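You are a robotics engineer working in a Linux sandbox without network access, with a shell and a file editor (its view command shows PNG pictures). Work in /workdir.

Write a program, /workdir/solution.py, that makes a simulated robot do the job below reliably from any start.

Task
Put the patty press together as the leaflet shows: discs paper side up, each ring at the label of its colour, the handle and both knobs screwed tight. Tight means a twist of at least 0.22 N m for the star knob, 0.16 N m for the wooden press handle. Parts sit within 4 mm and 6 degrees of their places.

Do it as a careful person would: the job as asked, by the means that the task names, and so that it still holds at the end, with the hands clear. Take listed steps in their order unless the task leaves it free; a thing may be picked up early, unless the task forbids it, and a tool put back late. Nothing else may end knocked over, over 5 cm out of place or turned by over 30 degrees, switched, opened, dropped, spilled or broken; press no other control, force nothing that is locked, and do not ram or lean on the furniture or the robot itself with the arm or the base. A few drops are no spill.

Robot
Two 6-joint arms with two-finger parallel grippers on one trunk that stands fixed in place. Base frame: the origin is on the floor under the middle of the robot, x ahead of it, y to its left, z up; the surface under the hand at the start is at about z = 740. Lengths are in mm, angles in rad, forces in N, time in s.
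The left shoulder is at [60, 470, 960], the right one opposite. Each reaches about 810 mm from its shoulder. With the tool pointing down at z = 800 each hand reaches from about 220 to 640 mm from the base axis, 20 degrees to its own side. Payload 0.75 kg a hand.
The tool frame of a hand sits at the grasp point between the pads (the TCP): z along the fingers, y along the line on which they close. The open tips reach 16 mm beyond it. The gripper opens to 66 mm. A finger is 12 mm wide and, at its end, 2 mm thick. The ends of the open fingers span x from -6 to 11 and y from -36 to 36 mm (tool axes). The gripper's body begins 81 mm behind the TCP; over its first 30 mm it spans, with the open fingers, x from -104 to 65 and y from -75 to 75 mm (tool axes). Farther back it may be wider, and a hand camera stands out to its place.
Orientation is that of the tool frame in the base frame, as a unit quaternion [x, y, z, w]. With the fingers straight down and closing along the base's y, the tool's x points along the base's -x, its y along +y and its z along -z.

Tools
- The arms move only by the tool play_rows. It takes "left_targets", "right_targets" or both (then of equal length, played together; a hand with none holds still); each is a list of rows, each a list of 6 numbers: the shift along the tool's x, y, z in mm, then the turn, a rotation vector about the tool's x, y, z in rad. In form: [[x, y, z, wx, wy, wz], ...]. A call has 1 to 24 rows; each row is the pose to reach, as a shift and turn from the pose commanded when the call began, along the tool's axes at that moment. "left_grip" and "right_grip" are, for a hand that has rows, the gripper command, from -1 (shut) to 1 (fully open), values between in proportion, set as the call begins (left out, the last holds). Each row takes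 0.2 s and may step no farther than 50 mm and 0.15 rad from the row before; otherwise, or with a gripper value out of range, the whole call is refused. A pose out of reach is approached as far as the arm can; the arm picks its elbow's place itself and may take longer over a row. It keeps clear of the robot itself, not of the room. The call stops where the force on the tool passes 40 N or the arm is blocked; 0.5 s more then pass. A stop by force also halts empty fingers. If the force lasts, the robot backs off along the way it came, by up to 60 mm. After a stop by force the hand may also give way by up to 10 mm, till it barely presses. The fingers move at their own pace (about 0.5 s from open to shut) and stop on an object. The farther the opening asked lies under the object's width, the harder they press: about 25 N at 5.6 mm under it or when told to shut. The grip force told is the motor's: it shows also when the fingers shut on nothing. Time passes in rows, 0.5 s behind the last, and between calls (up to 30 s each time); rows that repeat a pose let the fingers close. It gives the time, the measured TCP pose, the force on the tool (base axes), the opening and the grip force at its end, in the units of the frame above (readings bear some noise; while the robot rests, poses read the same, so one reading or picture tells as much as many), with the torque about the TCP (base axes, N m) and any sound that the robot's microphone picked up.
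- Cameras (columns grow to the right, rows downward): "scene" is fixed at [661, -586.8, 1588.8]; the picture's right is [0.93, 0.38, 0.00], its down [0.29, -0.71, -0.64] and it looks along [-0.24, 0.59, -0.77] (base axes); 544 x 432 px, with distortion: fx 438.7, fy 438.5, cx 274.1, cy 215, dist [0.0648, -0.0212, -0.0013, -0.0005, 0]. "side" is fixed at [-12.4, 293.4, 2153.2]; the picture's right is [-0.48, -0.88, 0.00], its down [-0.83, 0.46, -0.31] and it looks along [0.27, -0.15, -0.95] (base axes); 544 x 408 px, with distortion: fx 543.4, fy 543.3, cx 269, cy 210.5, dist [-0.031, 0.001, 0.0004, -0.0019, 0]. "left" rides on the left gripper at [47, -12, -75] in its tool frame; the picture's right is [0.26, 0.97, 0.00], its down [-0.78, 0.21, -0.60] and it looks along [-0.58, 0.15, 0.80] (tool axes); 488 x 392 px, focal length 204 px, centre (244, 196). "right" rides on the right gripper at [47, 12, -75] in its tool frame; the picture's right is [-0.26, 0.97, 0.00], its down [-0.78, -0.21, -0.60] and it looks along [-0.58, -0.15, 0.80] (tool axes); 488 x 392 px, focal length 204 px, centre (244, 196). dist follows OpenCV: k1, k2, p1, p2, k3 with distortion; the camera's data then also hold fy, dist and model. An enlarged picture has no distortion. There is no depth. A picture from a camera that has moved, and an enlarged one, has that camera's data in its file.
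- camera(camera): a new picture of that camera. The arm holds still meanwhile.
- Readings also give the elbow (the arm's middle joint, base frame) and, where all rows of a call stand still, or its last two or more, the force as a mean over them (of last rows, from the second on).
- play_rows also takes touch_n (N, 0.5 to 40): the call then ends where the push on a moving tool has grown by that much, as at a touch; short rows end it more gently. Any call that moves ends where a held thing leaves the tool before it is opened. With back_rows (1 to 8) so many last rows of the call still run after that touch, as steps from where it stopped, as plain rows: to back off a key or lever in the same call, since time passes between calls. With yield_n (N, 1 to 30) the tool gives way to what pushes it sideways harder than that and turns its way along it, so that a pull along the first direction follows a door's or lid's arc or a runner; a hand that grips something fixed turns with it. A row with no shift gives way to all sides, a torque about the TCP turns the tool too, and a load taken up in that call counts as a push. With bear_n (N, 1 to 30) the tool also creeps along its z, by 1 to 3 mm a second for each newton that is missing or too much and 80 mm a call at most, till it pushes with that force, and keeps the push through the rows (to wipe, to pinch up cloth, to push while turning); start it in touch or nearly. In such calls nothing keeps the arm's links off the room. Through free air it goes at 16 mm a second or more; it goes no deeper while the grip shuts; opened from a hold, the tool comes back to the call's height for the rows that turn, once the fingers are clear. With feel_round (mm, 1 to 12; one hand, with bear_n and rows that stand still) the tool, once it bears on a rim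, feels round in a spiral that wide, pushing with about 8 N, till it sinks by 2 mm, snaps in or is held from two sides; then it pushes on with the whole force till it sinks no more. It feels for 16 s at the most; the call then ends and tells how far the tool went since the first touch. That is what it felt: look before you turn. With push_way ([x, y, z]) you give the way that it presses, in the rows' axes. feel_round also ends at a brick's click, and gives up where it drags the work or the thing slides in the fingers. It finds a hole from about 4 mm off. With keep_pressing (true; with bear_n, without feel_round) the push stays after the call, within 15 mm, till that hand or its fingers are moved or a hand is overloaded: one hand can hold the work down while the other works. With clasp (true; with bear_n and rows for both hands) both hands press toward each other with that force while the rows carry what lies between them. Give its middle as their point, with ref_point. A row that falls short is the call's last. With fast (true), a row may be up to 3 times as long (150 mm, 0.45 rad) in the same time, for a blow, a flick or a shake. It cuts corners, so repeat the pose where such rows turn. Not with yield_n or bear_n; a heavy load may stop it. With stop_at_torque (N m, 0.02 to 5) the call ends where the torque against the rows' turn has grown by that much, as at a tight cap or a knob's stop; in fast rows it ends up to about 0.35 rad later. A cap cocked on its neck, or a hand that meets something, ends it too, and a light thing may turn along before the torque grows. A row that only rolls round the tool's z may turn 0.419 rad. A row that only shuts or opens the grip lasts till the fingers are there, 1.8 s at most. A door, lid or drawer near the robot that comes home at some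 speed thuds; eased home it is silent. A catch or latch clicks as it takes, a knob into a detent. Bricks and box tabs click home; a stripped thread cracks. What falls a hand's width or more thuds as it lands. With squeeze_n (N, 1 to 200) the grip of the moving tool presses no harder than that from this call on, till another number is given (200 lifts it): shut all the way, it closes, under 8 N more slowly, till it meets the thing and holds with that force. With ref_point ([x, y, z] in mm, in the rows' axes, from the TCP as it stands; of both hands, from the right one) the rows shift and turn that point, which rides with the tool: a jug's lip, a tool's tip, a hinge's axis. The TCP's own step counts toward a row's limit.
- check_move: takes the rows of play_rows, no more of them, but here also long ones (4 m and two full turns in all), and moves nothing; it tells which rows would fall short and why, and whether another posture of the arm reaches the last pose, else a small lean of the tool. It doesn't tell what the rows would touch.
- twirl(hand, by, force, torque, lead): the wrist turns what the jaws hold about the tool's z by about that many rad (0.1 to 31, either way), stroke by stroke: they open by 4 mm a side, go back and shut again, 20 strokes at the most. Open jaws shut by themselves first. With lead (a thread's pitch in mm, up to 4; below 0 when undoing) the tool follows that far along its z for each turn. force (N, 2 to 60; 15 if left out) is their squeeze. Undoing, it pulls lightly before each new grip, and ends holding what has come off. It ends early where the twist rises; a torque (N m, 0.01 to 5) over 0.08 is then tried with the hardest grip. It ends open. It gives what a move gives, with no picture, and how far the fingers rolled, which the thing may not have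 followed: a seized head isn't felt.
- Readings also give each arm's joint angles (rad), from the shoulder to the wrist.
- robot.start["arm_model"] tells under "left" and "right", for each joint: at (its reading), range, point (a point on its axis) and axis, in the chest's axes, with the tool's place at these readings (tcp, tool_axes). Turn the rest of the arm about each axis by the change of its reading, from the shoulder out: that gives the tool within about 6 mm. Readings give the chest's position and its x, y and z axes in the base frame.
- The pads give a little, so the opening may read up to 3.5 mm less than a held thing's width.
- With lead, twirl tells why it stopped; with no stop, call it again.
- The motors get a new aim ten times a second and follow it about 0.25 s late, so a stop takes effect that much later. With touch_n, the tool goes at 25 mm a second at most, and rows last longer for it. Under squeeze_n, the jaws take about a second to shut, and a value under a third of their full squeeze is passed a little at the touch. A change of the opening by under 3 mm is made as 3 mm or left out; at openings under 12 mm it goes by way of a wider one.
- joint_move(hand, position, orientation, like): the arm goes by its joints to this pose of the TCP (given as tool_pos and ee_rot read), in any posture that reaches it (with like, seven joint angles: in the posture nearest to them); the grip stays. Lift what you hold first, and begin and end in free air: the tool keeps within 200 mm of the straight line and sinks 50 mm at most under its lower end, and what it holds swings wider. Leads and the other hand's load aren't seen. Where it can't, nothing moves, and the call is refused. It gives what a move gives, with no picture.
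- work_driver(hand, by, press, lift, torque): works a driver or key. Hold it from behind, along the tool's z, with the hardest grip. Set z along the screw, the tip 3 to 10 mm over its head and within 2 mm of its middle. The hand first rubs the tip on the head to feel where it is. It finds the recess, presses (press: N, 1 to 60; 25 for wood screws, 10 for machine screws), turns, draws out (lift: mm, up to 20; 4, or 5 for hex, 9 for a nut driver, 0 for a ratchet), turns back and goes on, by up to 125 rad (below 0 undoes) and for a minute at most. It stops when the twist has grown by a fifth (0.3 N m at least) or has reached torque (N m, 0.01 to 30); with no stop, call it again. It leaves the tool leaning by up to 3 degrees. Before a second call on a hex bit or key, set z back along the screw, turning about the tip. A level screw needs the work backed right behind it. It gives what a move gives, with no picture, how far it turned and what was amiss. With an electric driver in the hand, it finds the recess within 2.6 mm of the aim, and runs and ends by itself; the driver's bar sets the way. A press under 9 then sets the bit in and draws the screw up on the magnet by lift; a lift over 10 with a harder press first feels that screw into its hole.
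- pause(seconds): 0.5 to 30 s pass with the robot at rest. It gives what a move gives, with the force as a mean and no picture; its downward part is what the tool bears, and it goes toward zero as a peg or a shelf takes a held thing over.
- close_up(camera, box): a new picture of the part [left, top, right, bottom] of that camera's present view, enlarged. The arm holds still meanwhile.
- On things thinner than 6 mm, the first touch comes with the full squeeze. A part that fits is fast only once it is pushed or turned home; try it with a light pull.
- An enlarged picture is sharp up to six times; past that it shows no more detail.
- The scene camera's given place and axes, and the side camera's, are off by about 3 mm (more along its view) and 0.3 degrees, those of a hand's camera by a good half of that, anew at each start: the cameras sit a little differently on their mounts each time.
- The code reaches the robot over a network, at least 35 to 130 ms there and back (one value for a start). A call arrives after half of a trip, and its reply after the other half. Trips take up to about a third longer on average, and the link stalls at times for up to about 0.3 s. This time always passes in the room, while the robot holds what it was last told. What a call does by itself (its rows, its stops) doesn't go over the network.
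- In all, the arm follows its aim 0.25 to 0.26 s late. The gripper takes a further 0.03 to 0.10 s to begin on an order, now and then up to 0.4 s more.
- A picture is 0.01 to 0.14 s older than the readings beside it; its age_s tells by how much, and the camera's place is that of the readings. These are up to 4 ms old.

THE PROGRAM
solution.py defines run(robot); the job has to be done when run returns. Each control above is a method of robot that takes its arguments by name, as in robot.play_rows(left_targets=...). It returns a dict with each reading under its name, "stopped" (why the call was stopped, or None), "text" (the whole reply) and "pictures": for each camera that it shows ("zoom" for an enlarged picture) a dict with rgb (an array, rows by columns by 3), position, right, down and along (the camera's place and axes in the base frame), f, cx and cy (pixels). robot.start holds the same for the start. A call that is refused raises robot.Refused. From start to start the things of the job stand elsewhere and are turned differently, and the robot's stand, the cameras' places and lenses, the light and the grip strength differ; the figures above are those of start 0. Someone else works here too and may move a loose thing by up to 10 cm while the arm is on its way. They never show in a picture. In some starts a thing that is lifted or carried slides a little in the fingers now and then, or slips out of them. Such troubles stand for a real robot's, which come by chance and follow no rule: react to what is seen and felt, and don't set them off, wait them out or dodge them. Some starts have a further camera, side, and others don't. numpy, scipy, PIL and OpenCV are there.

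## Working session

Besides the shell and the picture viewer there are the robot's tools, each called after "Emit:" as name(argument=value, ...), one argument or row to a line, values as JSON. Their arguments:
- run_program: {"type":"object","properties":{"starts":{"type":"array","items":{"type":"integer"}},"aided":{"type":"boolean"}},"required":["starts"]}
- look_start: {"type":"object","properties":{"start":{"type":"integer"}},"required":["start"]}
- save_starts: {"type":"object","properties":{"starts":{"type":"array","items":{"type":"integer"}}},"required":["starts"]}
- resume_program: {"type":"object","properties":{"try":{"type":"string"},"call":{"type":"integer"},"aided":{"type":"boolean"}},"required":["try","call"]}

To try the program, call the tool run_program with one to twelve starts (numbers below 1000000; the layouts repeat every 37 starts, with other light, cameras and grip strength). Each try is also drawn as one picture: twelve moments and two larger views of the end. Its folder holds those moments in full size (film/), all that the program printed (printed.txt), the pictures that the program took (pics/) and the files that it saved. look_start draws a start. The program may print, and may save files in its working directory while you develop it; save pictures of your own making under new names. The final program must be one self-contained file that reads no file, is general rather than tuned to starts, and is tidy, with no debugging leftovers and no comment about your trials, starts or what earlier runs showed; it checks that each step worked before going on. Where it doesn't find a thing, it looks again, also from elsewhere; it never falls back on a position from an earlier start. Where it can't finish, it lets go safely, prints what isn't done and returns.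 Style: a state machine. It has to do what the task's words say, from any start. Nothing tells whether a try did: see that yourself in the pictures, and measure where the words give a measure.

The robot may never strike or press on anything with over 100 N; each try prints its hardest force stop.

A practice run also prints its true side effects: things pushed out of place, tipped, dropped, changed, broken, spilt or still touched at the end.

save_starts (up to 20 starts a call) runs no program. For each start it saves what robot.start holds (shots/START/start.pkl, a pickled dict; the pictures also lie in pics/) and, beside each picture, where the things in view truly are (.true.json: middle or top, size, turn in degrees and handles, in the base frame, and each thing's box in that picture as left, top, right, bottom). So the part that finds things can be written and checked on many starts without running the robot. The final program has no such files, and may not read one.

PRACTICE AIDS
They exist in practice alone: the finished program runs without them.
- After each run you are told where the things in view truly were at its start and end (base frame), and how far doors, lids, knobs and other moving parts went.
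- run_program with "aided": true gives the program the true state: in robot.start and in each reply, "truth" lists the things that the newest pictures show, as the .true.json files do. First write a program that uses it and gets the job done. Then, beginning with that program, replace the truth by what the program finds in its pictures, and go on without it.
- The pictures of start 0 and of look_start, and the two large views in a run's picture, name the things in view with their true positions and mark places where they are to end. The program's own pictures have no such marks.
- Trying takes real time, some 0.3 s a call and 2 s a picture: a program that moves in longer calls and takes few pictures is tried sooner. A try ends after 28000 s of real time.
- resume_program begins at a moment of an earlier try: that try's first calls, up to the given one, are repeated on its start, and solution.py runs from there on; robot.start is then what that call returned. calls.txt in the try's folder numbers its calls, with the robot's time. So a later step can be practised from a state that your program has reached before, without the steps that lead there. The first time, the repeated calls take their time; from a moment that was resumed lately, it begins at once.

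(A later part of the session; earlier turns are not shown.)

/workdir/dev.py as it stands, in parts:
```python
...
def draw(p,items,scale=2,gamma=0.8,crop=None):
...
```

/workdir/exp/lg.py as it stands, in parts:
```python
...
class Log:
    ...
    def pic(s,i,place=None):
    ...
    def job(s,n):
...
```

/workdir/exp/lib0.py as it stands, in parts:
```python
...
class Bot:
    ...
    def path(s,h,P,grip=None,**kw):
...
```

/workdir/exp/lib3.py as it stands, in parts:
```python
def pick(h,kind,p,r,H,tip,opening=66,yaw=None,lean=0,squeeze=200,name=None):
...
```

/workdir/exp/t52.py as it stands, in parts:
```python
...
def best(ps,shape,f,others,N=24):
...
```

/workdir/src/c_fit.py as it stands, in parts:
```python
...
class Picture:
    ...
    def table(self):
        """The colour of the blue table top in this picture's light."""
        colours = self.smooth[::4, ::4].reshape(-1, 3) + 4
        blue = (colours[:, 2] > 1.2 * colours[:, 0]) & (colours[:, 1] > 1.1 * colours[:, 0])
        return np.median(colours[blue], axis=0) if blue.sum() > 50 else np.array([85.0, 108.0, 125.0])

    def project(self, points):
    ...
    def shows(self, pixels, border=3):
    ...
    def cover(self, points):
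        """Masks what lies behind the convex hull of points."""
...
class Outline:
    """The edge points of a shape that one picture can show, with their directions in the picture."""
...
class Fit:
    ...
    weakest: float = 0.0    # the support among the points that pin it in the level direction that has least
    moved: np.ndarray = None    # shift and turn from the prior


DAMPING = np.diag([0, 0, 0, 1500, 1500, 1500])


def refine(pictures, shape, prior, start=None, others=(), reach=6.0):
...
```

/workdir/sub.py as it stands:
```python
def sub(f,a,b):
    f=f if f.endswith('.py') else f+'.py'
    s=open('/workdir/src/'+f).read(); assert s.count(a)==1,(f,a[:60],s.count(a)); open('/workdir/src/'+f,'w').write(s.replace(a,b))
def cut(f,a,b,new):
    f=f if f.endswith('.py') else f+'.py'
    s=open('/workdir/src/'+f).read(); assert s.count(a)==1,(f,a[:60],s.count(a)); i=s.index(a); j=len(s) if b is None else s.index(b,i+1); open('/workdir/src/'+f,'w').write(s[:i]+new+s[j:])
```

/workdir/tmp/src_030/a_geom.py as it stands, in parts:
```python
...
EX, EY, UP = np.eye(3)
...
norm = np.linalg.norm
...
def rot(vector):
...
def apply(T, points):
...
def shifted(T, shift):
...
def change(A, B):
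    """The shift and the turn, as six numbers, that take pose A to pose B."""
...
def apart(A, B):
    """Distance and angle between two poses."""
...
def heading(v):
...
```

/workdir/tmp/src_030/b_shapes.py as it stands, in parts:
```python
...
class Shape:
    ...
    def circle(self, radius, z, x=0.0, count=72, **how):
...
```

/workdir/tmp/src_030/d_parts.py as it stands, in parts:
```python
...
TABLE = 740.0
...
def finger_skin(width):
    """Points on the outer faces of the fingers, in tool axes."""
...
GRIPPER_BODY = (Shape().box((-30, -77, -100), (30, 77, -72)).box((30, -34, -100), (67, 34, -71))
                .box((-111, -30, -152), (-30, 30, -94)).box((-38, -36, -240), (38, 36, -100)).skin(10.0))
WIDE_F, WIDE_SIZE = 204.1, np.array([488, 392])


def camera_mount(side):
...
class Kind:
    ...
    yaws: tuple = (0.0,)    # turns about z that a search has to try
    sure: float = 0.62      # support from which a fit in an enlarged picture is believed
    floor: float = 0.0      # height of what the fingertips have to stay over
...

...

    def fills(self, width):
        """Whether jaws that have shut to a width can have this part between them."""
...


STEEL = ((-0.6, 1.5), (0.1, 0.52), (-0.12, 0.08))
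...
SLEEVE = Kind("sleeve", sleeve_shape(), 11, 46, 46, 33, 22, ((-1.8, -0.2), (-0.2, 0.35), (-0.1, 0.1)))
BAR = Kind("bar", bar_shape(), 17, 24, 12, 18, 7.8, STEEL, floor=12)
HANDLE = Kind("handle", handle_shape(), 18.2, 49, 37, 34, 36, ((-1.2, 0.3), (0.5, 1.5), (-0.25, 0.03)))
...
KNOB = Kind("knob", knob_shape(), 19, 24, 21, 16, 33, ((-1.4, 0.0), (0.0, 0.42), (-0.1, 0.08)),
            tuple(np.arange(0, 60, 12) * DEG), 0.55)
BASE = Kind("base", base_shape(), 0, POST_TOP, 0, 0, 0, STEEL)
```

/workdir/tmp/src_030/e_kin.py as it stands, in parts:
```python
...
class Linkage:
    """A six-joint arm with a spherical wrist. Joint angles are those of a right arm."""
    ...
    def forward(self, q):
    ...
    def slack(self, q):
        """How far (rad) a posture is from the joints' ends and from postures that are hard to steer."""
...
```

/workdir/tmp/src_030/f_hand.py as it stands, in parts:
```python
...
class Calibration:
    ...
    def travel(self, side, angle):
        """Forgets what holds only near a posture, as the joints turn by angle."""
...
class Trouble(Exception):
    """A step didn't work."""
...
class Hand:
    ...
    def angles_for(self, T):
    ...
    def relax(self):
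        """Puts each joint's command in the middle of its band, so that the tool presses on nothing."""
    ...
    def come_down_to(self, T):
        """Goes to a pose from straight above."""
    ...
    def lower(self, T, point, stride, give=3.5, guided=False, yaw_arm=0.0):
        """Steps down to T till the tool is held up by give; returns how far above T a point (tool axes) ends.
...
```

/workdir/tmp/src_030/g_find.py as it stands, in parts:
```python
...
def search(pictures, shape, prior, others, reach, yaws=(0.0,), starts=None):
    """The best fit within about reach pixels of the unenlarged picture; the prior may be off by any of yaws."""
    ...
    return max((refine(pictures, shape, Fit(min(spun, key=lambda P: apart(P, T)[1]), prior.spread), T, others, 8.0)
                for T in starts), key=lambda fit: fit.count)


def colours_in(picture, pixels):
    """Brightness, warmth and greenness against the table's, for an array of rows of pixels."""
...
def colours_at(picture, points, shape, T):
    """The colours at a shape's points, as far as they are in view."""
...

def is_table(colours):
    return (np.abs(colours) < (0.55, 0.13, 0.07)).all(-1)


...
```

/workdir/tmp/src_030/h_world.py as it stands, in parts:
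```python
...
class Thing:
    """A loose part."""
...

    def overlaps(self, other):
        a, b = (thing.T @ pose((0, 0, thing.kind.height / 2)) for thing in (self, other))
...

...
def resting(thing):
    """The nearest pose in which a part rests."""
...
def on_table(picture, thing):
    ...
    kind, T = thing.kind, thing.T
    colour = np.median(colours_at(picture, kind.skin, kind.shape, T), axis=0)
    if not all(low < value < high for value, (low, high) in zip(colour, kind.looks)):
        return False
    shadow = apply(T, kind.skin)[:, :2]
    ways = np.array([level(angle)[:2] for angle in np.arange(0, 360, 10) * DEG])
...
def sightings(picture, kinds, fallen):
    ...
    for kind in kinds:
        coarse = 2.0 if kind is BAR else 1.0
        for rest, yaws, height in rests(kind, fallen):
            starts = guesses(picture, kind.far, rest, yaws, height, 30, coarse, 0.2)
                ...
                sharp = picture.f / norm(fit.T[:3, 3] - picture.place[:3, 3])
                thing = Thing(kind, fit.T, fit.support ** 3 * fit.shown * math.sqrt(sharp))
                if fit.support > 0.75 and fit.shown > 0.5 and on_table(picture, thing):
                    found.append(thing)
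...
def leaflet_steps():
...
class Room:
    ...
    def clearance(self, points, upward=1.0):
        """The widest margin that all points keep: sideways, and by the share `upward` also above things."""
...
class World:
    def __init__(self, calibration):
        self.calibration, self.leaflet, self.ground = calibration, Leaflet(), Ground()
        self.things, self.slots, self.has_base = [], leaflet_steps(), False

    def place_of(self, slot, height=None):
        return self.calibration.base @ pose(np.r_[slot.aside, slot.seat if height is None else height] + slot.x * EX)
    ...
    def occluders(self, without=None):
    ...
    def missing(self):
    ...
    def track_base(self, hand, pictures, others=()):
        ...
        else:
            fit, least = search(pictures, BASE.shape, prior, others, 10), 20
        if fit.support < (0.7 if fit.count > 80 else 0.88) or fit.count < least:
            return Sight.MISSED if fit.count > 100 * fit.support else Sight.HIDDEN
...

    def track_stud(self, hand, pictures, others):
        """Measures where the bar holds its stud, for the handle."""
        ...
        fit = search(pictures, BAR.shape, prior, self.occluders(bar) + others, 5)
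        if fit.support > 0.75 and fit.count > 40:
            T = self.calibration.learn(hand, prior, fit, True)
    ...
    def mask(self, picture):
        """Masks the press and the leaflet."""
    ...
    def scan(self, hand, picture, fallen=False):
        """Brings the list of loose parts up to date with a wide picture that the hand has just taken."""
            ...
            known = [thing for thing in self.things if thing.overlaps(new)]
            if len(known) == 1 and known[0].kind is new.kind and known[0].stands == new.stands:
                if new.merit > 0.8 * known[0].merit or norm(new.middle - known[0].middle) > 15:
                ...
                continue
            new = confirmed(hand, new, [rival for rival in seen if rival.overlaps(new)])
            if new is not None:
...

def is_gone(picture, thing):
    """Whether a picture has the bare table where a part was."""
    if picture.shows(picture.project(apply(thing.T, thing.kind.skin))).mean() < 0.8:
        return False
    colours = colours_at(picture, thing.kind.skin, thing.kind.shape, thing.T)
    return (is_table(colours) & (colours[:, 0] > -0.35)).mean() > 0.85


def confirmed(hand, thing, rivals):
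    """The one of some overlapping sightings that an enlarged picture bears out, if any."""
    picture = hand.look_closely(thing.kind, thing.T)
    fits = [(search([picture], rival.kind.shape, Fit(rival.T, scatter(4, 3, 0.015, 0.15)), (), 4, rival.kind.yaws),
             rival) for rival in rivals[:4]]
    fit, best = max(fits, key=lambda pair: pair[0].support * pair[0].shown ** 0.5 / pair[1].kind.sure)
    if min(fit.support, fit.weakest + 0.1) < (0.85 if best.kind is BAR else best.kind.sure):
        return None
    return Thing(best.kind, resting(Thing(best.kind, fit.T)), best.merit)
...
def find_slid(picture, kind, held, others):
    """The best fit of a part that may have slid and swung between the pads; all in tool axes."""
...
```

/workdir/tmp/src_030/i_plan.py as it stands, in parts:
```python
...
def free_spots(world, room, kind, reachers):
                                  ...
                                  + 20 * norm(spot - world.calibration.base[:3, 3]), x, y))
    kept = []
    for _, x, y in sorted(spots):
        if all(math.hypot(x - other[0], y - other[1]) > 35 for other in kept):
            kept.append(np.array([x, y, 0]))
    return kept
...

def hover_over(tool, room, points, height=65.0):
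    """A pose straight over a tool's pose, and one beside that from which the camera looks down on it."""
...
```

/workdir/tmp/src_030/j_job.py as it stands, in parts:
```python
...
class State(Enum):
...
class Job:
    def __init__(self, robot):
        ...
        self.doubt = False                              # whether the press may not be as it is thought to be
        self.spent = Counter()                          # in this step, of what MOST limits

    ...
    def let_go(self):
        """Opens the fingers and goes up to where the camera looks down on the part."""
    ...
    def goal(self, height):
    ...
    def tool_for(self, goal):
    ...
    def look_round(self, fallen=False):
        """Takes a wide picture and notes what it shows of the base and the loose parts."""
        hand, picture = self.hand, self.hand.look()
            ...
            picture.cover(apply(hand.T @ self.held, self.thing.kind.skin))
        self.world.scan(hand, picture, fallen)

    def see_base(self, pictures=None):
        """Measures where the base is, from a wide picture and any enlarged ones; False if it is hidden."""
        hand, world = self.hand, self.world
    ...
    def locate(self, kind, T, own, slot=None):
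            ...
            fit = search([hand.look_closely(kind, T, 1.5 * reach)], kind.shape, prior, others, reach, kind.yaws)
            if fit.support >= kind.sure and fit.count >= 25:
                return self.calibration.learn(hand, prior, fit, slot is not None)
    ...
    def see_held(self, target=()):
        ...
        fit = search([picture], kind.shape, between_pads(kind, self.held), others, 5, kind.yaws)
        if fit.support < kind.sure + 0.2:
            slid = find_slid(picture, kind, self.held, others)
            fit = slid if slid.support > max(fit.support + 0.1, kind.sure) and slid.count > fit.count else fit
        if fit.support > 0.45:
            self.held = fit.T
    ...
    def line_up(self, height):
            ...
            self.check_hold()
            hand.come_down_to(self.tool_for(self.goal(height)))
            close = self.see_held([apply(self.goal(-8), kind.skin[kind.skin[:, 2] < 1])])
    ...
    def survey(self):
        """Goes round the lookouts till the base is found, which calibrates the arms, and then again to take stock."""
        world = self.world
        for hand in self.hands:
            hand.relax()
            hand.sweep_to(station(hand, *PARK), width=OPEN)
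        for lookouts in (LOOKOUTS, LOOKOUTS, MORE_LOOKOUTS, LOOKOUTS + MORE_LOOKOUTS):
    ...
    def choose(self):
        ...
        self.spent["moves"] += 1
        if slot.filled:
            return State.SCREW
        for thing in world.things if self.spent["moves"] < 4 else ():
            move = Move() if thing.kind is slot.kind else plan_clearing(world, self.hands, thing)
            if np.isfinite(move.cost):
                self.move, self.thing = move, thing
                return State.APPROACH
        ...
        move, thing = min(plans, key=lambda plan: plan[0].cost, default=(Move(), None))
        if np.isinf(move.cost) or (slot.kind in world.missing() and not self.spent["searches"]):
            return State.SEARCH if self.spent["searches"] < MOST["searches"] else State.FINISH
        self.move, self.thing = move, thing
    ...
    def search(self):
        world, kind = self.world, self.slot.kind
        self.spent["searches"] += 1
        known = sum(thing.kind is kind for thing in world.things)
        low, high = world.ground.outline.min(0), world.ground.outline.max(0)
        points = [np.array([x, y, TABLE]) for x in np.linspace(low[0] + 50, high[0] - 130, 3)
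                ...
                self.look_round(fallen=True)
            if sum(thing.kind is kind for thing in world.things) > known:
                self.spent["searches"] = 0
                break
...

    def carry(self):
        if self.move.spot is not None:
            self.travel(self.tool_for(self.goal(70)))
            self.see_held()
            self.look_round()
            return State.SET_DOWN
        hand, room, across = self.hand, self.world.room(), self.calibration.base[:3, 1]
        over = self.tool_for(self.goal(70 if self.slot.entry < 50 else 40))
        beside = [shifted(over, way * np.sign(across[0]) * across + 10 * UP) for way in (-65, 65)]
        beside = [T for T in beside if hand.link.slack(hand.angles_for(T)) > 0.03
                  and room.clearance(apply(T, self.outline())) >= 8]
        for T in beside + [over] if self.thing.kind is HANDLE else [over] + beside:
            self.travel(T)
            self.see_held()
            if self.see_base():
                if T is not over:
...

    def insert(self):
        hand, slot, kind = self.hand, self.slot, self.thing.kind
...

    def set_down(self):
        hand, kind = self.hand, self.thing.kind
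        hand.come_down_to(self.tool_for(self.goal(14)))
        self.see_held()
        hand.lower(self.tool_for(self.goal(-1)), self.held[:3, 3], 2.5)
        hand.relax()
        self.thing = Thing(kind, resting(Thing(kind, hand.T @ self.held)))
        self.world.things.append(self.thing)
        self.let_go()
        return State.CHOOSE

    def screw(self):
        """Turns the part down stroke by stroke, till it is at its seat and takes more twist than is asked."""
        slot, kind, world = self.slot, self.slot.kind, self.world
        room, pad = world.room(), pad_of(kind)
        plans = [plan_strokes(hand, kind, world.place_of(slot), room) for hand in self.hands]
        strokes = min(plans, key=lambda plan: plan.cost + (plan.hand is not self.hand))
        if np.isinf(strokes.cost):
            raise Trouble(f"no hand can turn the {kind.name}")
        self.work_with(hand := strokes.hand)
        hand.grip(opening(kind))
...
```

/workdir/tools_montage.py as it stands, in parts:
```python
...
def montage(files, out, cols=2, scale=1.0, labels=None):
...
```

View /workdir/tmp/m.png

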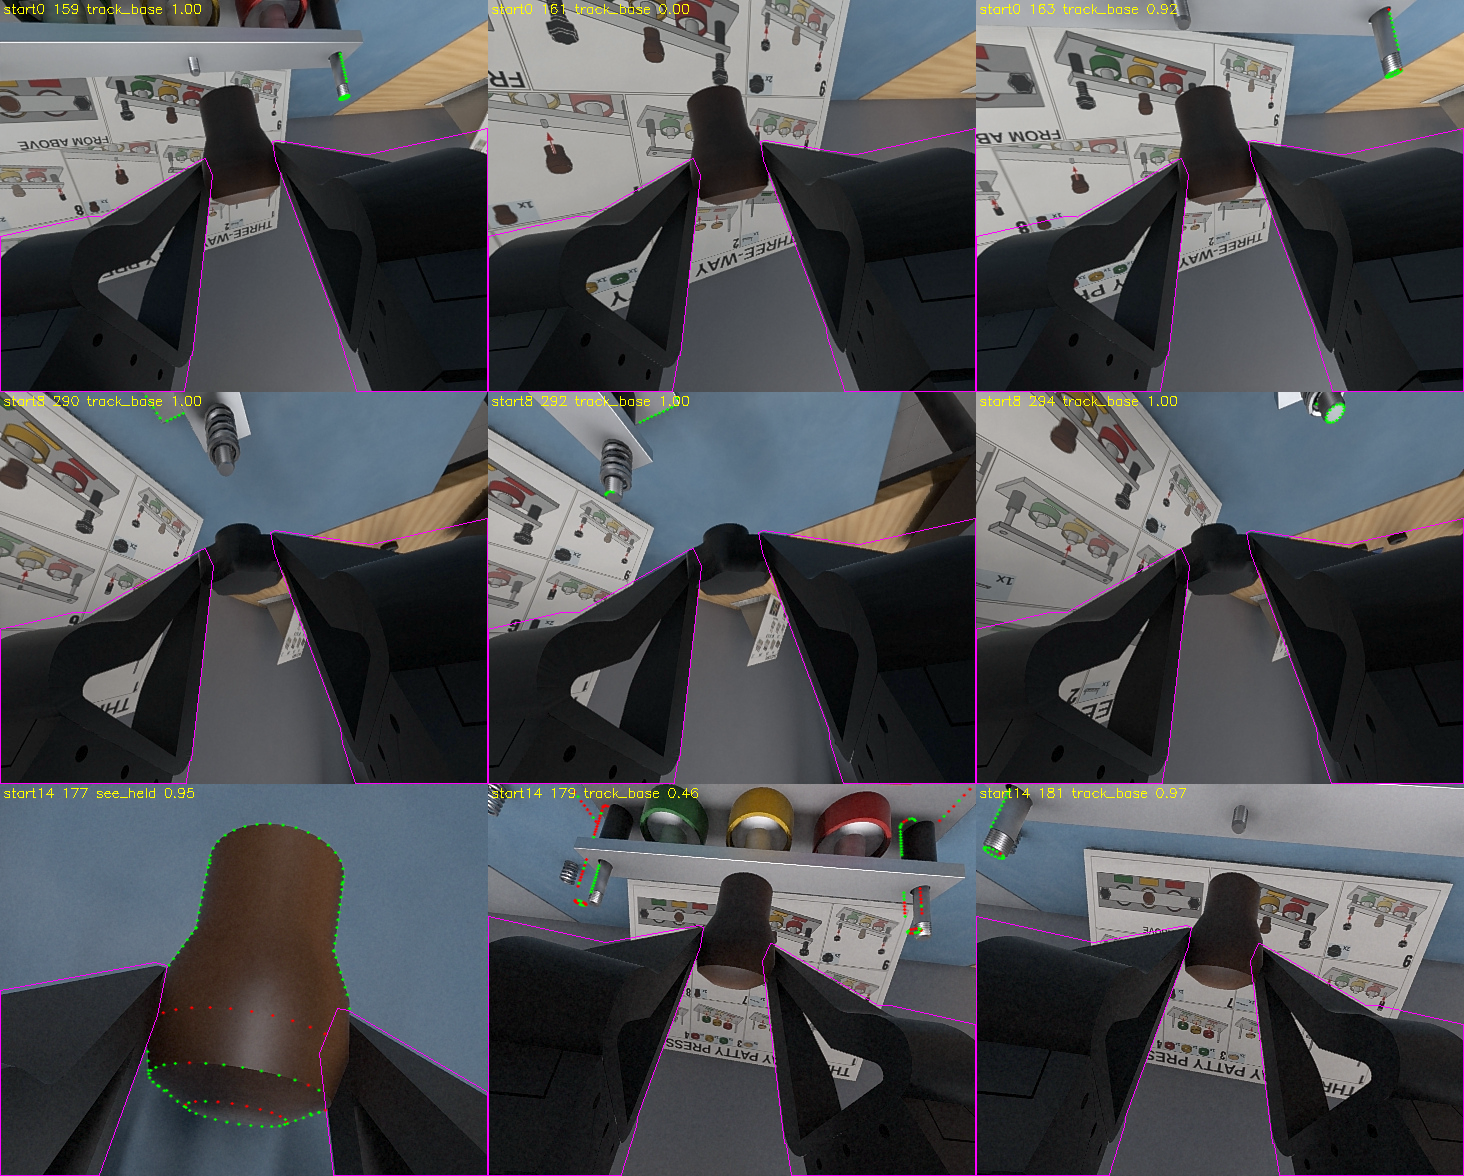

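```bash
cd /workdir && cat > tmp/ed.py <<'E'
from sub import *
sub('c_fit','''    moved: np.ndarray = None    # shift and turn from the prior
''','''    moved: np.ndarray = None    # shift and turn from the prior

    @property
    def score(self):
        return min(self.support, self.weakest + 0.15)
''')
sub('g_find','''                for T in starts), key=lambda fit: fit.count)''','''                for T in starts), key=lambda fit: fit.count * fit.support)''')
sub('g_find','''def is_table(colours):
    return (np.abs(colours) < (0.55, 0.13, 0.07)).all(-1)
''','''def is_table(colours, shade=0.55):
    return (np.abs(colours[..., 1:]) < (0.13, 0.07)).all(-1) & (-shade < colours[..., 0]) & (colours[..., 0] < 0.55)
''')
sub('d_parts','''    sure: float = 0.62      # support from''','''    sure: float = 0.62      # score from''')
sub('d_parts','''7.8, STEEL, floor=12)''','''7.8, STEEL, sure=0.75, floor=12)''')
sub('d_parts','''    def fills(self, width):''','''    def may_show(self, colours):
        low, high = np.transpose(self.looks)
        return ((low < colours) & (colours < high)).all(-1)

    def fills(self, width):''')
sub('h_world','''    colour = np.median(colours_at(picture, kind.skin, kind.shape, T), axis=0)
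    if not all(low < value < high for value, (low, high) in zip(colour, kind.looks)):
        return False
''','''    if not kind.may_show(np.median(colours_at(picture, kind.skin, kind.shape, T), axis=0)):
        return False
''')
sub('h_world','''        coarse = 2.0 if kind is BAR else 1.0
''','''        coarse, score, shown = (2.0, 0.85, 0.25) if kind is BAR else (1.0, 0.75, 0.5)
''')
sub('h_world','''fit.support ** 3 * fit.shown''','''fit.score ** 3 * fit.shown''')
sub('h_world','''if fit.support > 0.75 and fit.shown > 0.5 and''','''if fit.score > score and fit.shown > shown and''')
sub('h_world','''        self.things, self.slots, self.has_base = [], leaflet_steps(), False
''','''        self.things, self.slots, self.has_base = [], leaflet_steps(), False
        self.barred = []        # points of the table that turned out not to be free
''')
sub('h_world','''            fit, least = search(pictures, BASE.shape, prior, others, 10), 20
''','''            fit = search(pictures, BASE.shape, prior, others, 10)
            least = 8 if apart(prior.T, fit.T)[0] < 2.5 else 20
''')
sub('h_world','''        if fit.support > 0.75 and fit.count > 40:''','''        if fit.score > BAR.sure and fit.count > 40:''')
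sub('h_world','''    def track_stud(self''','''    def base_in_view(self, hand, tool, load):
        """How many of the base's edge points the camera would see from a pose of the tool."""
        picture = hand.picture(BLANK)
        picture.place = tool @ hand.mount
        return Outline(picture, BASE.shape, self.calibration.base, self.occluders() + load).weight.sum()

    def track_stud(self''')
sub('d_parts','''WIDE_F, WIDE_SIZE = 204.1, np.array([488, 392])
''','''WIDE_F, WIDE_SIZE = 204.1, np.array([488, 392])
BLANK = {"f": WIDE_F, "cx": WIDE_SIZE[0] / 2, "cy": WIDE_SIZE[1] / 2, "rgb": np.zeros((*WIDE_SIZE[::-1], 3), np.uint8)}
''')
cut('h_world','''            if len(known) == 1 and known[0].kind is new.kind''','''            new = confirmed(''','''            if len(known) == 1 and known[0].is_like(new):
                if new.merit > 0.8 * known[0].merit:
                    known[0].T, known[0].merit = resting(new), new.merit
                continue
''')
sub('h_world','''    def overlaps(self, other):''','''    def is_like(self, other):
        return self.kind is other.kind and self.stands == other.stands and norm(self.middle - other.middle) < 15

    def overlaps(self, other):''')
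cut('h_world','''def is_gone(picture, thing):''','''def confirmed(''','''def is_gone(picture, thing):
    """Whether a picture has the bare table where a part was."""
    if picture.shows(picture.project(apply(thing.T, thing.kind.skin))).mean() < 0.35:
        return False
    colours = colours_at(picture, thing.kind.skin, thing.kind.shape, thing.T)
    return (is_table(colours, 1.0) & ~thing.kind.may_show(colours)).mean() > 0.8


def is_taken(picture, kind, T):
    """Whether a picture has something else than the table where a part is to rest."""
    pixels = picture.project(apply(T, kind.skin) * (1, 1, 0) + TABLE * UP)
    pixels = pixels[picture.shows(pixels)]
    return len(pixels) > 30 and is_table(colours_in(picture, pixels[None]), 1.0).mean() < 0.8


''')
sub('h_world','''pair[0].support * pair[0].shown ** 0.5''','''pair[0].score * pair[0].shown ** 0.5''')
sub('h_world','''    if min(fit.support, fit.weakest + 0.1) < (0.85 if best.kind is BAR else best.kind.sure):''','''    if fit.score < best.kind.sure:''')
sub('i_plan','''    kept = []
    for _, x, y in sorted(spots):
        if all(math.hypot(x - other[0], y - other[1]) > 35 for other in kept):
''','''    kept = []
    for _, x, y in sorted(spots):
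        if all(math.hypot(x - other[0], y - other[1]) > 35 for other in kept + world.barred):
''')
sub('i_plan','''def hover_over(''','''def base_views(world, hand, tool, kind, held):
    """Poses near that of a tool that holds a part, from which its camera sees the base; the best first."""
    room, found = world.room(), []
    points = np.vstack([GRIPPER_BODY, finger_skin(hand.width), apply(held, kind.skin)])
    for ahead, aside in itertools.product((0, -55, -110, 55), (0, -55, 55)):
        shift = rot(heading(-tool[:, 0]) * UP) @ (ahead, aside, 0)
        T = shifted(tool, shift + 0.1 * norm(shift) * UP)
        if not shift.any() or (hand.link.slack(hand.angles_for(T)) > 0.03 and room.clearance(apply(T, points)) >= 8):
            found.append((0.3 * norm(shift) - min(70, world.base_in_view(hand, T, [(kind.shape, T @ held, 2.0)])), T))
    return [T for _, T in sorted(found, key=lambda f: f[0])]


def hover_over(''')
sub('j_job','''        self.spent = Counter() ''','''        self.sought = set()                             # missing kinds of parts that have been searched for
        self.spent = Counter() ''')
sub('j_job','''        """Takes a wide picture and notes what it shows of the base and the loose parts."""''','''        """Takes a wide picture, notes what it shows of the base and the loose parts, and returns it."""''')
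sub('j_job','''        self.world.scan(hand, picture, fallen)

''','''        self.world.scan(hand, picture, fallen)
        return picture

''')
sub('j_job','''            if fit.support >= kind.sure and fit.count >= 25:''','''            if fit.score >= kind.sure - 0.08 * (slot is not None) and fit.count >= 25:''')
sub('j_job','''        if fit.support < kind.sure + 0.2:
            slid = find_slid(picture, kind, self.held, others)
            fit = slid if slid.support > max(fit.support + 0.1, kind.sure) and slid.count > fit.count else fit
''','''        if fit.score < kind.sure + 0.2:
            slid = find_slid(picture, kind, self.held, others)
            fit = slid if slid.score > max(fit.score + 0.1, 0.55) and slid.count > fit.count else fit
''')
sub('j_job','''        if slot.filled:
            return State.SCREW
''','''        if slot.filled:
            return State.SCREW
        self.sought &= set(world.missing())
        if self.sought != set(world.missing()):
            return State.SEARCH
''')
sub('j_job','''        if np.isinf(move.cost) or (slot.kind in world.missing() and not self.spent["searches"]):
''','''        if np.isinf(move.cost):
''')
sub('j_job','''        world, kind = self.world, self.slot.kind
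        self.spent["searches"] += 1
        known = sum(thing.kind is kind for thing in world.things)
''','''        world = self.world
        self.spent["searches"] += 1
        self.sought = set(world.missing())
''')
sub('j_job','''            if sum(thing.kind is kind for thing in world.things) > known:
''','''            if self.sought - set(world.missing()):
''')
cut('j_job','''    def carry(self):''','''    def insert(self):''','''    def carry(self):
        over = self.tool_for(self.goal(70 if self.move.spot is not None or self.slot.entry < 50 else 40))
        if self.move.spot is not None:
            self.travel(over)
            return State.SET_DOWN
        for T in base_views(self.world, self.hand, over, self.thing.kind, self.held)[:3]:
            self.travel(T)
            self.see_held()
            if self.see_base():
                if apart(T, over)[0] > 1:
                    self.travel(self.tool_for(self.goal(over[2, 3] - self.tool_for(self.goal(0))[2, 3])))
                return State.INSERT
        raise Trouble("the base is hidden from the camera")

''')
sub('j_job','''        over = self.tool_for(self.goal(70 if self.move.spot is not None or self.slot.entry < 50 else 40))
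''','''        height = 70 if self.move.spot is not None or self.slot.entry < 50 else 40
        over = self.tool_for(self.goal(height))
''')
sub('j_job','''self.goal(over[2, 3] - self.tool_for(self.goal(0))[2, 3])''','''self.goal(height)''')
cut('j_job','''    def set_down(self):''','''    def screw(self):''','''    def set_down(self):
        """Lets go only once the part is down on the table; where it came from is known to be free."""
        hand, world, kind, spot = self.hand, self.world, self.thing.kind, self.move.spot
        self.see_held()
        picture = self.look_round()
        taken = is_taken(picture, kind, spot) or world.room().clearance(apply(self.goal(2), kind.skin), 0) < 2
        for _ in range(0 if taken and apart(spot, self.thing.table_pose)[0] > 1 else 2):
            hand.come_down_to(self.tool_for(self.goal(14)))
            self.see_held()
            above = hand.lower(self.tool_for(self.goal(-1)), self.held[:3, 3], 2.5)
            hand.relax()
            if above < 4.5:
                self.thing = Thing(kind, resting(Thing(kind, hand.T @ self.held)))
                world.things.append(self.thing)
                self.let_go()
                return State.CHOOSE
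        world.barred.append(spot[:3, 3])
        raise Trouble(f"the spot for the {kind.name} isn't free")

''')
E
./py tmp/ed.py && ./mk && cat > exp/t76.py <<'E'
from lg import *
import glob,os
for run in [os.path.basename(r) for r in sorted(glob.glob('runs/030_*'))]:
    L=Log(run); snaps=sorted(L.d['snaps']); out=[]; vs=[]
    for i,e in enumerate(L.pics):
        if e['data']['f']>210 or not e['tag'].startswith('carry'): continue
        n=max(s for s in snaps if s<e['n']); job=L.job(n); kind=job.thing.kind
        if job.move.spot is None:
            if kind in(HANDLE,KNOB,BAR) and n not in [v[0] for v in vs]:
                over=job.tool_for(job.goal(40)); T=base_views(job.world,job.hand,over,kind,job.held)
                vs.append((n,kind.name,job.move.pick.lean,[int(job.world.base_in_view(job.hand,x,[(kind.shape,x@job.held,2.)])) for x in [over]+T[:2]],int(apart(over,T[0])[0])))
            continue
        p=L.pic(i); p.cover(apply(e['T']@job.held,kind.skin)); job.world.mask(p)
        px=p.project(apply(job.move.spot,kind.skin)*(1,1,0)+TABLE*UP); px=px[p.shows(px)]
        out.append((kind.name[:6],len(px),round(float(is_table(colours_in(p,px[None]),1.0).mean()),2) if len(px) else None))
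    print(run[4:],out); print('    ',[v[1:] for v in vs])
E
./py exp/t76.py | cut -c1-330
```

```text
start0 [('handle', 0, None), ('knob', 395, 0.97)]
     [('bar', 30, [95, 95, 86], 0), ('handle', 53, [28, 124, 73], 110), ('handle', -55, [163, 163, 133], 0), ('knob', 8, [253, 253, 288], 0), ('knob', 8, [229, 229, 249], 0)]
start1 [('green ', 305, 1.0), ('knob', 391, 0.96)]
     [('bar', 8, [177, 177, 257], 0), ('handle', 42, [28, 69, 109], 55), ('knob', 0, [277, 277, 275], 0), ('knob', -15, [108, 108, 135], 0)]
start10 [('sleeve', 0, None), ('disc', 231, 0.96), ('green ', 364, 0.99), ('follow', 70, 0.0), ('sleeve', 512, 1.0), ('handle', 1235, 1.0), ('spring', 510, 1.0), ('knob', 416, 0.96)]
     [('bar', 23, [131, 131, 112], 0), ('handle', 42, [29, 79, 89], 55), ('knob', 16, [18, 116, 259], 55), ('knob', 0, [157, 157, 192], 0)]
start14 [('disc', 442, 1.0), ('green ', 421, 1.0), ('follow', 842, 1.0), ('sleeve', 564, 1.0), ('handle', 329, 1.0), ('handle', 189, 1.0), ('spring', 510, 1.0), ('knob', 405, 0.94)]
     [('bar', 42, [58, 58, 95], 0), ('handle', 42, [28, 67, 95], 55), ('handle', 48, [24, 58, 198], 55), ('knob', 16, [17, 117, 262], 55), ('knob', 16, [240, 240, 287], 0)]
start15 [('handle', 1288, 1.0), ('disc', 0, None), ('disc', 228, 0.98), ('red ri', 286, 1.0), ('yellow', 484, 1.0), ('green ', 265, 1.0), ('follow', 374, 1.0), ('follow', 446, 1.0)]
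     [('bar', 0, [212, 212, 257], 0), ('handle', 42, [37, 143, 101], 55), ('knob', 8, [41, 134, 69], 55), ('knob', -15, [172, 172, 195], 0)]
start17 [('green ', 309, 1.0), ('follow', 0, None), ('follow', 150, 1.0), ('sleeve', 478, 1.0), ('knob', 400, 0.97)]
     [('bar', 36, [75, 75, 138], 0), ('handle', 42, [51, 70, 118], 55), ('knob', 16, [17, 198, 261], 55), ('knob', 0, [139, 139, 136], 0)]
start18 [('disc', 571, 1.0), ('green ', 427, 1.0), ('follow', 544, 1.0), ('sleeve', 512, 1.0), ('handle', 246, 0.98), ('knob', 410, 0.94)]
     [('bar', 30, [95, 95, 87], 0), ('handle', 48, [24, 57, 202], 55), ('knob', 23, [16, 261, 285], 55), ('knob', 16, [248, 248, 291], 0)]
start19 [('disc', 230, 0.15)]
     []
start2 [('disc', 174, 1.0), ('green ', 404, 1.0), ('follow', 0, None), ('sleeve', 512, 1.0), ('spring', 510, 1.0), ('knob', 372, 0.95)]
     [('bar', 23, [165, 165, 155], 0), ('handle', 42, [31, 93, 132], 55), ('knob', 23, [13, 185, 87], 55), ('knob', 8, [196, 196, 209], 0)]
start3 [('sleeve', 512, 1.0), ('handle', 1043, 1.0), ('knob', 421, 0.96)]
     [('bar', 36, [79, 79, 90], 0), ('handle', 42, [3, 67, 97], 55), ('knob', 23, [14, 144, 228], 55), ('knob', 23, [243, 243, 274], 0)]
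start7 [('spring', 510, 1.0), ('knob', 399, 0.94)]
     [('bar', 23, [160, 160, 154], 0), ('handle', -55, [176, 176, 154], 0), ('knob', 0, [257, 257, 281], 0), ('knob', 0, [145, 145, 170], 0)]
start8 [('red ri', 404, 1.0), ('green ', 423, 1.0), ('follow', 468, 1.0), ('knob', 462, 0.0)]
     [('bar', 0, [67, 67, 162], 0), ('handle', -55, [41, 149, 107], 55), ('knob', 0, [157, 157, 94], 0), ('knob', 36, [20, 60, 70], 55), ('knob', 30, [29, 69, 67], 55)]
```

```bash
cd /workdir && cat > exp/t77.py <<'E'
from lg import *
ims=[]
for run,name in(('030_start10','follower'),('030_start8','knob'),('030_start15','disc'),('030_start2','follower')):
    L=Log(run); snaps=sorted(L.d['snaps'])
    for i,e in enumerate(L.pics):
        if e['data']['f']>210 or not e['tag'].startswith('carry'): continue
        n=max(s for s in snaps if s<e['n']); job=L.job(n); kind=job.thing.kind
        if job.move.spot is None or kind.name!=name: continue
        p=L.pic(i); p.cover(apply(e['T']@job.held,kind.skin)); job.world.mask(p)
        px=p.project(apply(job.move.spot,kind.skin)*(1,1,0)+TABLE*UP); im=draw(p,[],1)
        for u in px[::5]: cv2.circle(im,tuple(u.astype(int).clip(-999,999).tolist()),1,(0,255,255),-1)
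        print(run,p.table,job.move.spot[:3,3],job.move.pick.lean); ims.append(im)
montage(ims,'tmp/m.png',3,1)
E
./py exp/t77.py
```

```text
030_start10 [14.49 16.91 19.29] [346. -88. 740.] 48
030_start8 [19.81 26.1  32.53] [ 316.36 -446.81  740.  ] 36
030_start15 [ 69.52  89.06 106.71] [384.  -6. 740.] -15
030_start15 [61.5  78.83 95.2 ] [364.  34. 740.] 0
030_start2 [ 90.68 112.26 129.1 ] [398.  -2. 740.] -40
```

View /workdir/tmp/m.png

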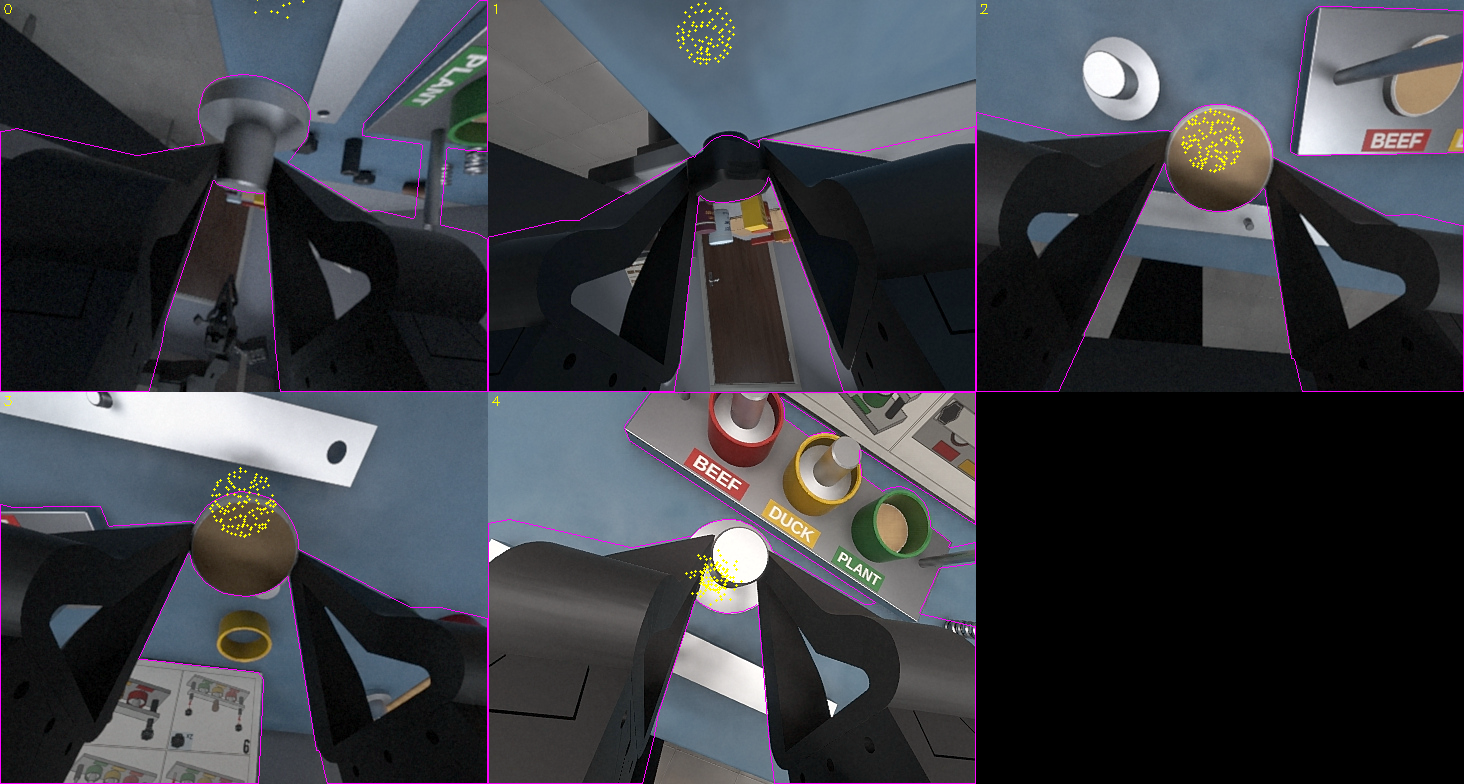

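```bash
cd /workdir && cat > tmp/ed.py <<'E'
from sub import *
sub('c_fit','''        colours = self.smooth[::4, ::4].reshape(-1, 3) + 4
        blue = (colours[:, 2] > 1.2 * colours[:, 0]) & (colours[:, 1] > 1.1 * colours[:, 0])
''','''        colours = self.smooth[::4, ::4][self.covered[::4, ::4] == 0] + 4
        blue = (colours[:, 2] > 1.2 * colours[:, 0]) & (colours[:, 1] > 1.1 * colours[:, 0]) & (colours[:, 2] > 40)
''')
E
./py tmp/ed.py && ./py exp/t76.py | grep "^start" | cut -c1-230; cat > exp/t78.py <<'E'
from lg import *
import glob,os
for run in [os.path.basename(r) for r in sorted(glob.glob('runs/030_*')+glob.glob('runs/028_*'))]:
    L=Log(run); t=np.array([L.pic(i).table for i,e in enumerate(L.pics) if e['data']['f']<210 and e['tag'].split()[0] in('survey','approach','search','recover')])
    print(run,len(t),'blue',np.percentile(t[:,2],[0,5,50,95,100]).astype(int),'b/r',np.percentile(t[:,2]/t[:,0],[0,5,50,95,100]))
E
./py exp/t78.py; cat exp/t62.py exp/t63.py | head -50
```

```text
start0 [('handle', 0, None), ('knob', 395, 0.98)]
start1 [('green ', 305, 1.0), ('knob', 391, 0.96)]
start10 [('sleeve', 0, None), ('disc', 231, 0.94), ('green ', 364, 0.99), ('follow', 70, 1.0), ('sleeve', 512, 1.0), ('handle', 1235, 1.0), ('spring', 510, 1.0), ('knob', 416, 0.96)]
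start14 [('disc', 442, 1.0), ('green ', 421, 1.0), ('follow', 842, 1.0), ('sleeve', 564, 1.0), ('handle', 329, 1.0), ('handle', 189, 1.0), ('spring', 510, 1.0), ('knob', 405, 0.92)]
start15 [('handle', 1288, 1.0), ('disc', 0, None), ('disc', 228, 0.98), ('red ri', 286, 1.0), ('yellow', 484, 1.0), ('green ', 265, 1.0), ('follow', 374, 1.0), ('follow', 446, 1.0)]
start17 [('green ', 309, 1.0), ('follow', 0, None), ('follow', 150, 1.0), ('sleeve', 478, 1.0), ('knob', 400, 0.97)]
start18 [('disc', 571, 1.0), ('green ', 427, 1.0), ('follow', 544, 1.0), ('sleeve', 512, 1.0), ('handle', 246, 0.98), ('knob', 410, 0.94)]
start19 [('disc', 230, 0.15)]
start2 [('disc', 174, 1.0), ('green ', 404, 1.0), ('follow', 0, None), ('sleeve', 512, 1.0), ('spring', 510, 1.0), ('knob', 372, 0.95)]
start3 [('sleeve', 512, 1.0), ('handle', 1043, 1.0), ('knob', 421, 0.96)]
start7 [('spring', 510, 1.0), ('knob', 399, 0.94)]
start8 [('red ri', 404, 0.96), ('green ', 423, 1.0), ('follow', 468, 1.0), ('knob', 462, 1.0)]
028_start10 106 blue [ 82  86 117 133 140] b/r [1.51 1.52 1.59 1.68 1.71]
028_start11 50 blue [ 80  82 102 126 140] b/r [1.44 1.45 1.5  1.54 1.6 ]
028_start12 30 blue [ 76  97 117 142 150] b/r [1.39 1.42 1.46 1.5  1.54]
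028_start13 31 blue [ 83  89 110 124 125] b/r [1.35 1.35 1.38 1.43 1.45]
028_start14 32 blue [ 91 104 124 142 157] b/r [1.47 1.47 1.55 1.6  1.65]
028_start15 63 blue [ 74  78  97 107 110] b/r [1.46 1.48 1.52 1.59 1.62]
028_start16 39 blue [ 83  96 111 120 132] b/r [1.26 1.28 1.32 1.35 1.37]
028_start3 24 blue [ 79  94 109 129 131] b/r [1.27 1.29 1.37 1.41 1.46]
028_start4 53 blue [ 92 103 124 162 170] b/r [1.4  1.44 1.48 1.51 1.52]
028_start5 48 blue [105 115 136 150 159] b/r [1.42 1.42 1.46 1.5  1.52]
028_start6 49 blue [ 70  77 102 114 115] b/r [1.33 1.34 1.37 1.42 1.45]
028_start9 45 blue [ 90  93 116 137 155] b/r [1.41 1.44 1.47 1.59 1.62]
030_start0 39 blue [ 89 103 128 147 155] b/r [1.52 1.53 1.58 1.63 1.65]
030_start1 35 blue [ 67  86 114 129 134] b/r [1.4  1.4  1.45 1.51 1.53]
030_start10 41 blue [ 76 100 118 132 136] b/r [1.53 1.54 1.59 1.67 1.72]
030_start14 41 blue [ 87 110 125 143 144] b/r [1.46 1.46 1.54 1.59 1.62]
030_start15 44 blue [ 84  85  96 107 110] b/r [1.46 1.48 1.51 1.58 1.59]
030_start17 38 blue [106 108 125 133 141] b/r [1.4  1.42 1.45 1.48 1.49]
030_start18 40 blue [ 74 107 118 130 133] b/r [1.29 1.29 1.4  1.45 1.5 ]
030_start19 55 blue [ 77  78 106 123 132] b/r [1.32 1.33 1.39 1.46 1.48]
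030_start2 40 blue [ 79  84 108 130 134] b/r [1.34 1.37 1.43 1.48 1.49]
030_start3 37 blue [ 81  90 115 129 130] b/r [1.28 1.3  1.35 1.41 1.46]
030_start7 35 blue [ 85  92 110 122 123] b/r [1.35 1.37 1.4  1.43 1.45]
030_start8 63 blue [ 74  92 111 133 138] b/r [1.46 1.48 1.52 1.57 1.59]
import sys,pickle,re
sys.path.insert(0,'exp')
import numpy as np
np.set_printoptions(precision=2,suppress=True,linewidth=200)
exec(open('tmp/src_028/a_geom.py').read()); exec(open('tmp/src_028/e_kin.py').read())
for s in sys.argv[1:]:
    L=pickle.load(open('runs/028_start%s/log.pkl'%s,'rb')); notes=open('runs/028_start%s/notes.txt'%s).read()
    stops={int(a):b for a,b in re.findall(r'STOP (\d+) (.*)',notes)}
    links={k:Linkage(L['start'],k) for k in('left','right')}
    M=[m for m in L['moves'] if m['by']=='follow' and m['by2']=='circle' and m['width']<45 and m['tag'].startswith('screw')]
    print('== start',s)
    for i,m in enumerate(M):
        nxt=[k for k in (m['n']+1,m['n']+2) if k in stops]
        last=any(j>=len(M) or M[j]['tag']!=m['tag'] or M[j]['n']-M[j-1]['n']>60 for j in range(i+1,i+5) if j<=len(M))
        if nxt or last:
            l=links[m['side']]; a,b,c=l.forward(m['q0']),l.forward(m['q']),l.forward(m['commands'][-1])
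            print(m['n'],m['tag'][6:12],m['side'],'lean %d rows %d asked %d did %d'%(np.degrees(np.arccos(-a[2,2])),len(m['commands']),np.degrees(change(a,c)[5]),np.degrees(change(a,b)[5])),'shift',change(a,b)[:3],'F',m['F'],'M',m['M'],'w',m['width'],[stops[k][11:60] for k in nxt])
import sys,pickle,re
sys.path.insert(0,'exp')
import numpy as np
np.set_printoptions(precision=2,suppress=True,linewidth=200)
exec(open('tmp/src_028/a_geom.py').read()); exec(open('tmp/src_028/e_kin.py').read())
want={'4':[2156,2170,2311,2344,2922,2965,3001],'5':[1315,1328,1941,1952,2240,2252],'6':[2334,2345,2585,2599],'9':[2131,2145],'11':[1784,1820,1856,1867],'12':[1718,1803,1858,1884,1910],'16':[1409,1525,1552,1590,1628,1655,1666]}
for s,ns in want.items():
    L=pickle.load(open('runs/028_start%s/log.pkl'%s,'rb')); notes=open('runs/028_start%s/notes.txt'%s).read()
    stops={int(a):b for a,b in re.findall(r'STOP (\d+) (.*)',notes)}
    links={k:Linkage(L['start'],k) for k in('left','right')}
    for m in L['moves']:
        if m['n'] in ns and m['by']=='follow':
            l=links[m['side']]; P=[l.forward(c) for c in [m['c0'],*m['commands']]]
            d=np.array([change(a,b) for a,b in zip(P,P[1:])])
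            odd=[i+1 for i,r in enumerate(d) if -r[5]<0.9*norm(r[3:]) and norm(r[3:])>1e-6]
            print(s,m['n'],'row1',d[0,3:]*1000,'cos %.2f'%(-d[0,5]/norm(d[0,3:])),'odd',odd,[(k-m['n'],stops[k][11:17],stops[k][-70:-50]) for k in (m['n']+1,m['n']+2,m['n']+3) if k in stops])
```

```bash
cd /workdir && sed -i 's/colours\[:, 2\] > 1.2 \* colours\[:, 0\]) & (colours\[:, 1\] > 1.1 \* /colours[:, 2] > 1.17 * colours[:, 0]) \& (colours[:, 1] > 1.08 * /' src/c_fit.py && grep -n "1.17" src/c_fit.py && cat > exp/tight.py <<'E'
from lg import *
import re,glob,os
for run in [os.path.basename(r) for a in sys.argv[1:] for r in sorted(glob.glob('runs/'+a+'*'))]:
    L=Log(run).d; notes=open('runs/%s/notes.txt'%run).read()
    stops={int(a):b for a,b in re.findall(r'STOP (\d+) (.*)',notes)}
    links={k:Linkage(L['start'],k) for k in('left','right')}
    M=[m for m in L['moves'] if m['by']=='follow' and m['by2']=='circle' and m['width']<45 and m['tag'].startswith('screw')]
    groups=[]
    for m in M:
        if not groups or m['n']-groups[-1][-1]['n']>40: groups.append([])
        groups[-1].append(m)
    print(run)
    for g in groups:
        out=[]
        for m in g[-4:]:
            l=links[m['side']]; a,b=l.forward(m['q0']),l.forward(m['q'])
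            out.append('%4d° %5.2f%s'%(-np.degrees(change(a,b)[5]),m['M'][2],'S' if any(k in stops for k in(m['n']+1,m['n']+2)) else ' '))
        print('   ',g[0]['tag'][6:12],'%2d strokes, running %.2f |'%(len(g),np.median([m['M'][2] for m in g[:-3]] or [0])),' |'.join(out))
E
./py exp/tight.py 030
```

```text
20:        blue = (colours[:, 2] > 1.17 * colours[:, 0]) & (colours[:, 1] > 1.08 * colours[:, 0]) & (colours[:, 2] > 40)
030_start0
    handle 16 strokes, running 0.19 |  102°  0.19  |  64°  0.08  |  62°  0.48  |  63°  0.37 
    knob o 16 strokes, running 0.06 |   65°  0.05  |  64°  0.05  |  36° -0.03S |   2°  0.00S
    knob o 14 strokes, running 0.07 |  179°  0.08  |  65°  0.01  |  50° -0.02S |   3°  0.00S
030_start1
    handle 12 strokes, running 0.11 |  133°  0.08  | 133°  0.12  |  63°  0.29  |  11°  0.00S
    knob o 13 strokes, running 0.14 |   64°  0.03  |  64°  0.03  |  39° -0.04S |   2° -0.03S
    knob o 15 strokes, running 0.12 |   65°  0.00  |  64°  0.09  |  20° -0.06S |   1° -0.01S
030_start10
    handle 17 strokes, running 0.21 |   62°  0.26  |  62°  0.25  |  62°  0.30  |  62°  0.43 
    knob o 21 strokes, running 0.17 |   65°  0.03  |  65°  0.10  |  34°  0.15S |   1°  0.06S
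    knob o 13 strokes, running 0.06 |   64°  0.06  |  65°  0.05  |  28°  0.01S |   2° -0.01S
030_start14
    handle 18 strokes, running 0.29 |   91°  0.31  |  66°  0.32  |  65°  0.74  |  40° -0.06S
    knob o 36 strokes, running 0.14 |   60°  0.14  |  60°  0.17  |  58°  0.43  |   5°  0.07S
    knob o 21 strokes, running 0.21 |   64°  0.11  |  64°  0.13  |  43° -0.02S |   2°  0.20S
030_start15
    handle 14 strokes, running 0.07 |   64°  0.06  |  64°  0.04  |  33° -0.02S |   8° -0.03S
    knob o 21 strokes, running 0.06 |   65°  0.07  |  65°  0.04  |  41°  0.01S |   2° -0.05S
    knob o 13 strokes, running 0.04 |   64°  0.03  |  64°  0.10  |  27° -0.03S |   3°  0.00S
030_start17
    handle 21 strokes, running 0.13 |   63°  0.24  |  63°  0.28  |  63°  0.31  |  63°  0.20 
    knob o 36 strokes, running 0.16 |   61°  0.15  |  60°  0.15  |  60°  0.41  |   3°  0.07S
    knob o 16 strokes, running 0.06 |   64°  0.08  |  64°  0.08  |  34°  0.04S |   3°  0.00S
030_start18
    handle 21 strokes, running 0.17 |   64°  0.33  |  63°  0.32  |  63°  0.37  |  63°  0.33 
    knob o 37 strokes, running 0.11 |   60°  0.08  |  61°  0.18  |  16° -0.05S |   1° -0.02S
    knob o 21 strokes, running 0.12 |   65°  0.03  |  65°  0.04  |  43° -0.03S |   2°  0.06S
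030_start19
030_start2
    handle 17 strokes, running 0.21 |   63°  0.09  |  63°  0.16  |  61°  0.45  |  61°  0.41 
    knob o 37 strokes, running 0.14 |   60°  0.15  |  59°  0.20  |  20°  0.11S |   6° -0.21S
    knob o 13 strokes, running 0.06 |   64°  0.04  |  65°  0.05  |  27°  0.03S |   4°  0.02S
030_start3
    handle 21 strokes, running 0.18 |   72°  0.18  |  73°  0.24  |  32°  0.02S |  55° -0.06S
    knob o 21 strokes, running 0.14 |   65°  0.05  |  64°  0.28  |   8° -0.21S |   1° -0.03S
    knob o 36 strokes, running 0.16 |   59°  0.15  |  59°  0.19  |  57°  0.05S |  10°  0.02S
030_start7
    handle 18 strokes, running 0.18 |   64°  0.32  |  64°  0.36  |  64°  0.32  |  63°  0.35 
    knob o 16 strokes, running 0.08 |   64°  0.08  |  64°  0.05  |  34°  0.04S |   3°  0.00S
    knob o 14 strokes, running 0.07 | -179°  0.01  |  64°  0.12  |  52° -0.02S |   4°  0.01S
030_start8
    handle 13 strokes, running 0.05 |   64°  0.07  |  64°  0.02  |  33° -0.03S |   2° -0.03S
    knob o 13 strokes, running 0.06 |   64°  0.07  |  64°  0.10  |  30°  0.00S |   2° -0.02S
    knob o 21 strokes, running 0.14 |  117°  0.12  |  64°  0.22  |  15° -0.22S |   4° -0.10S
```

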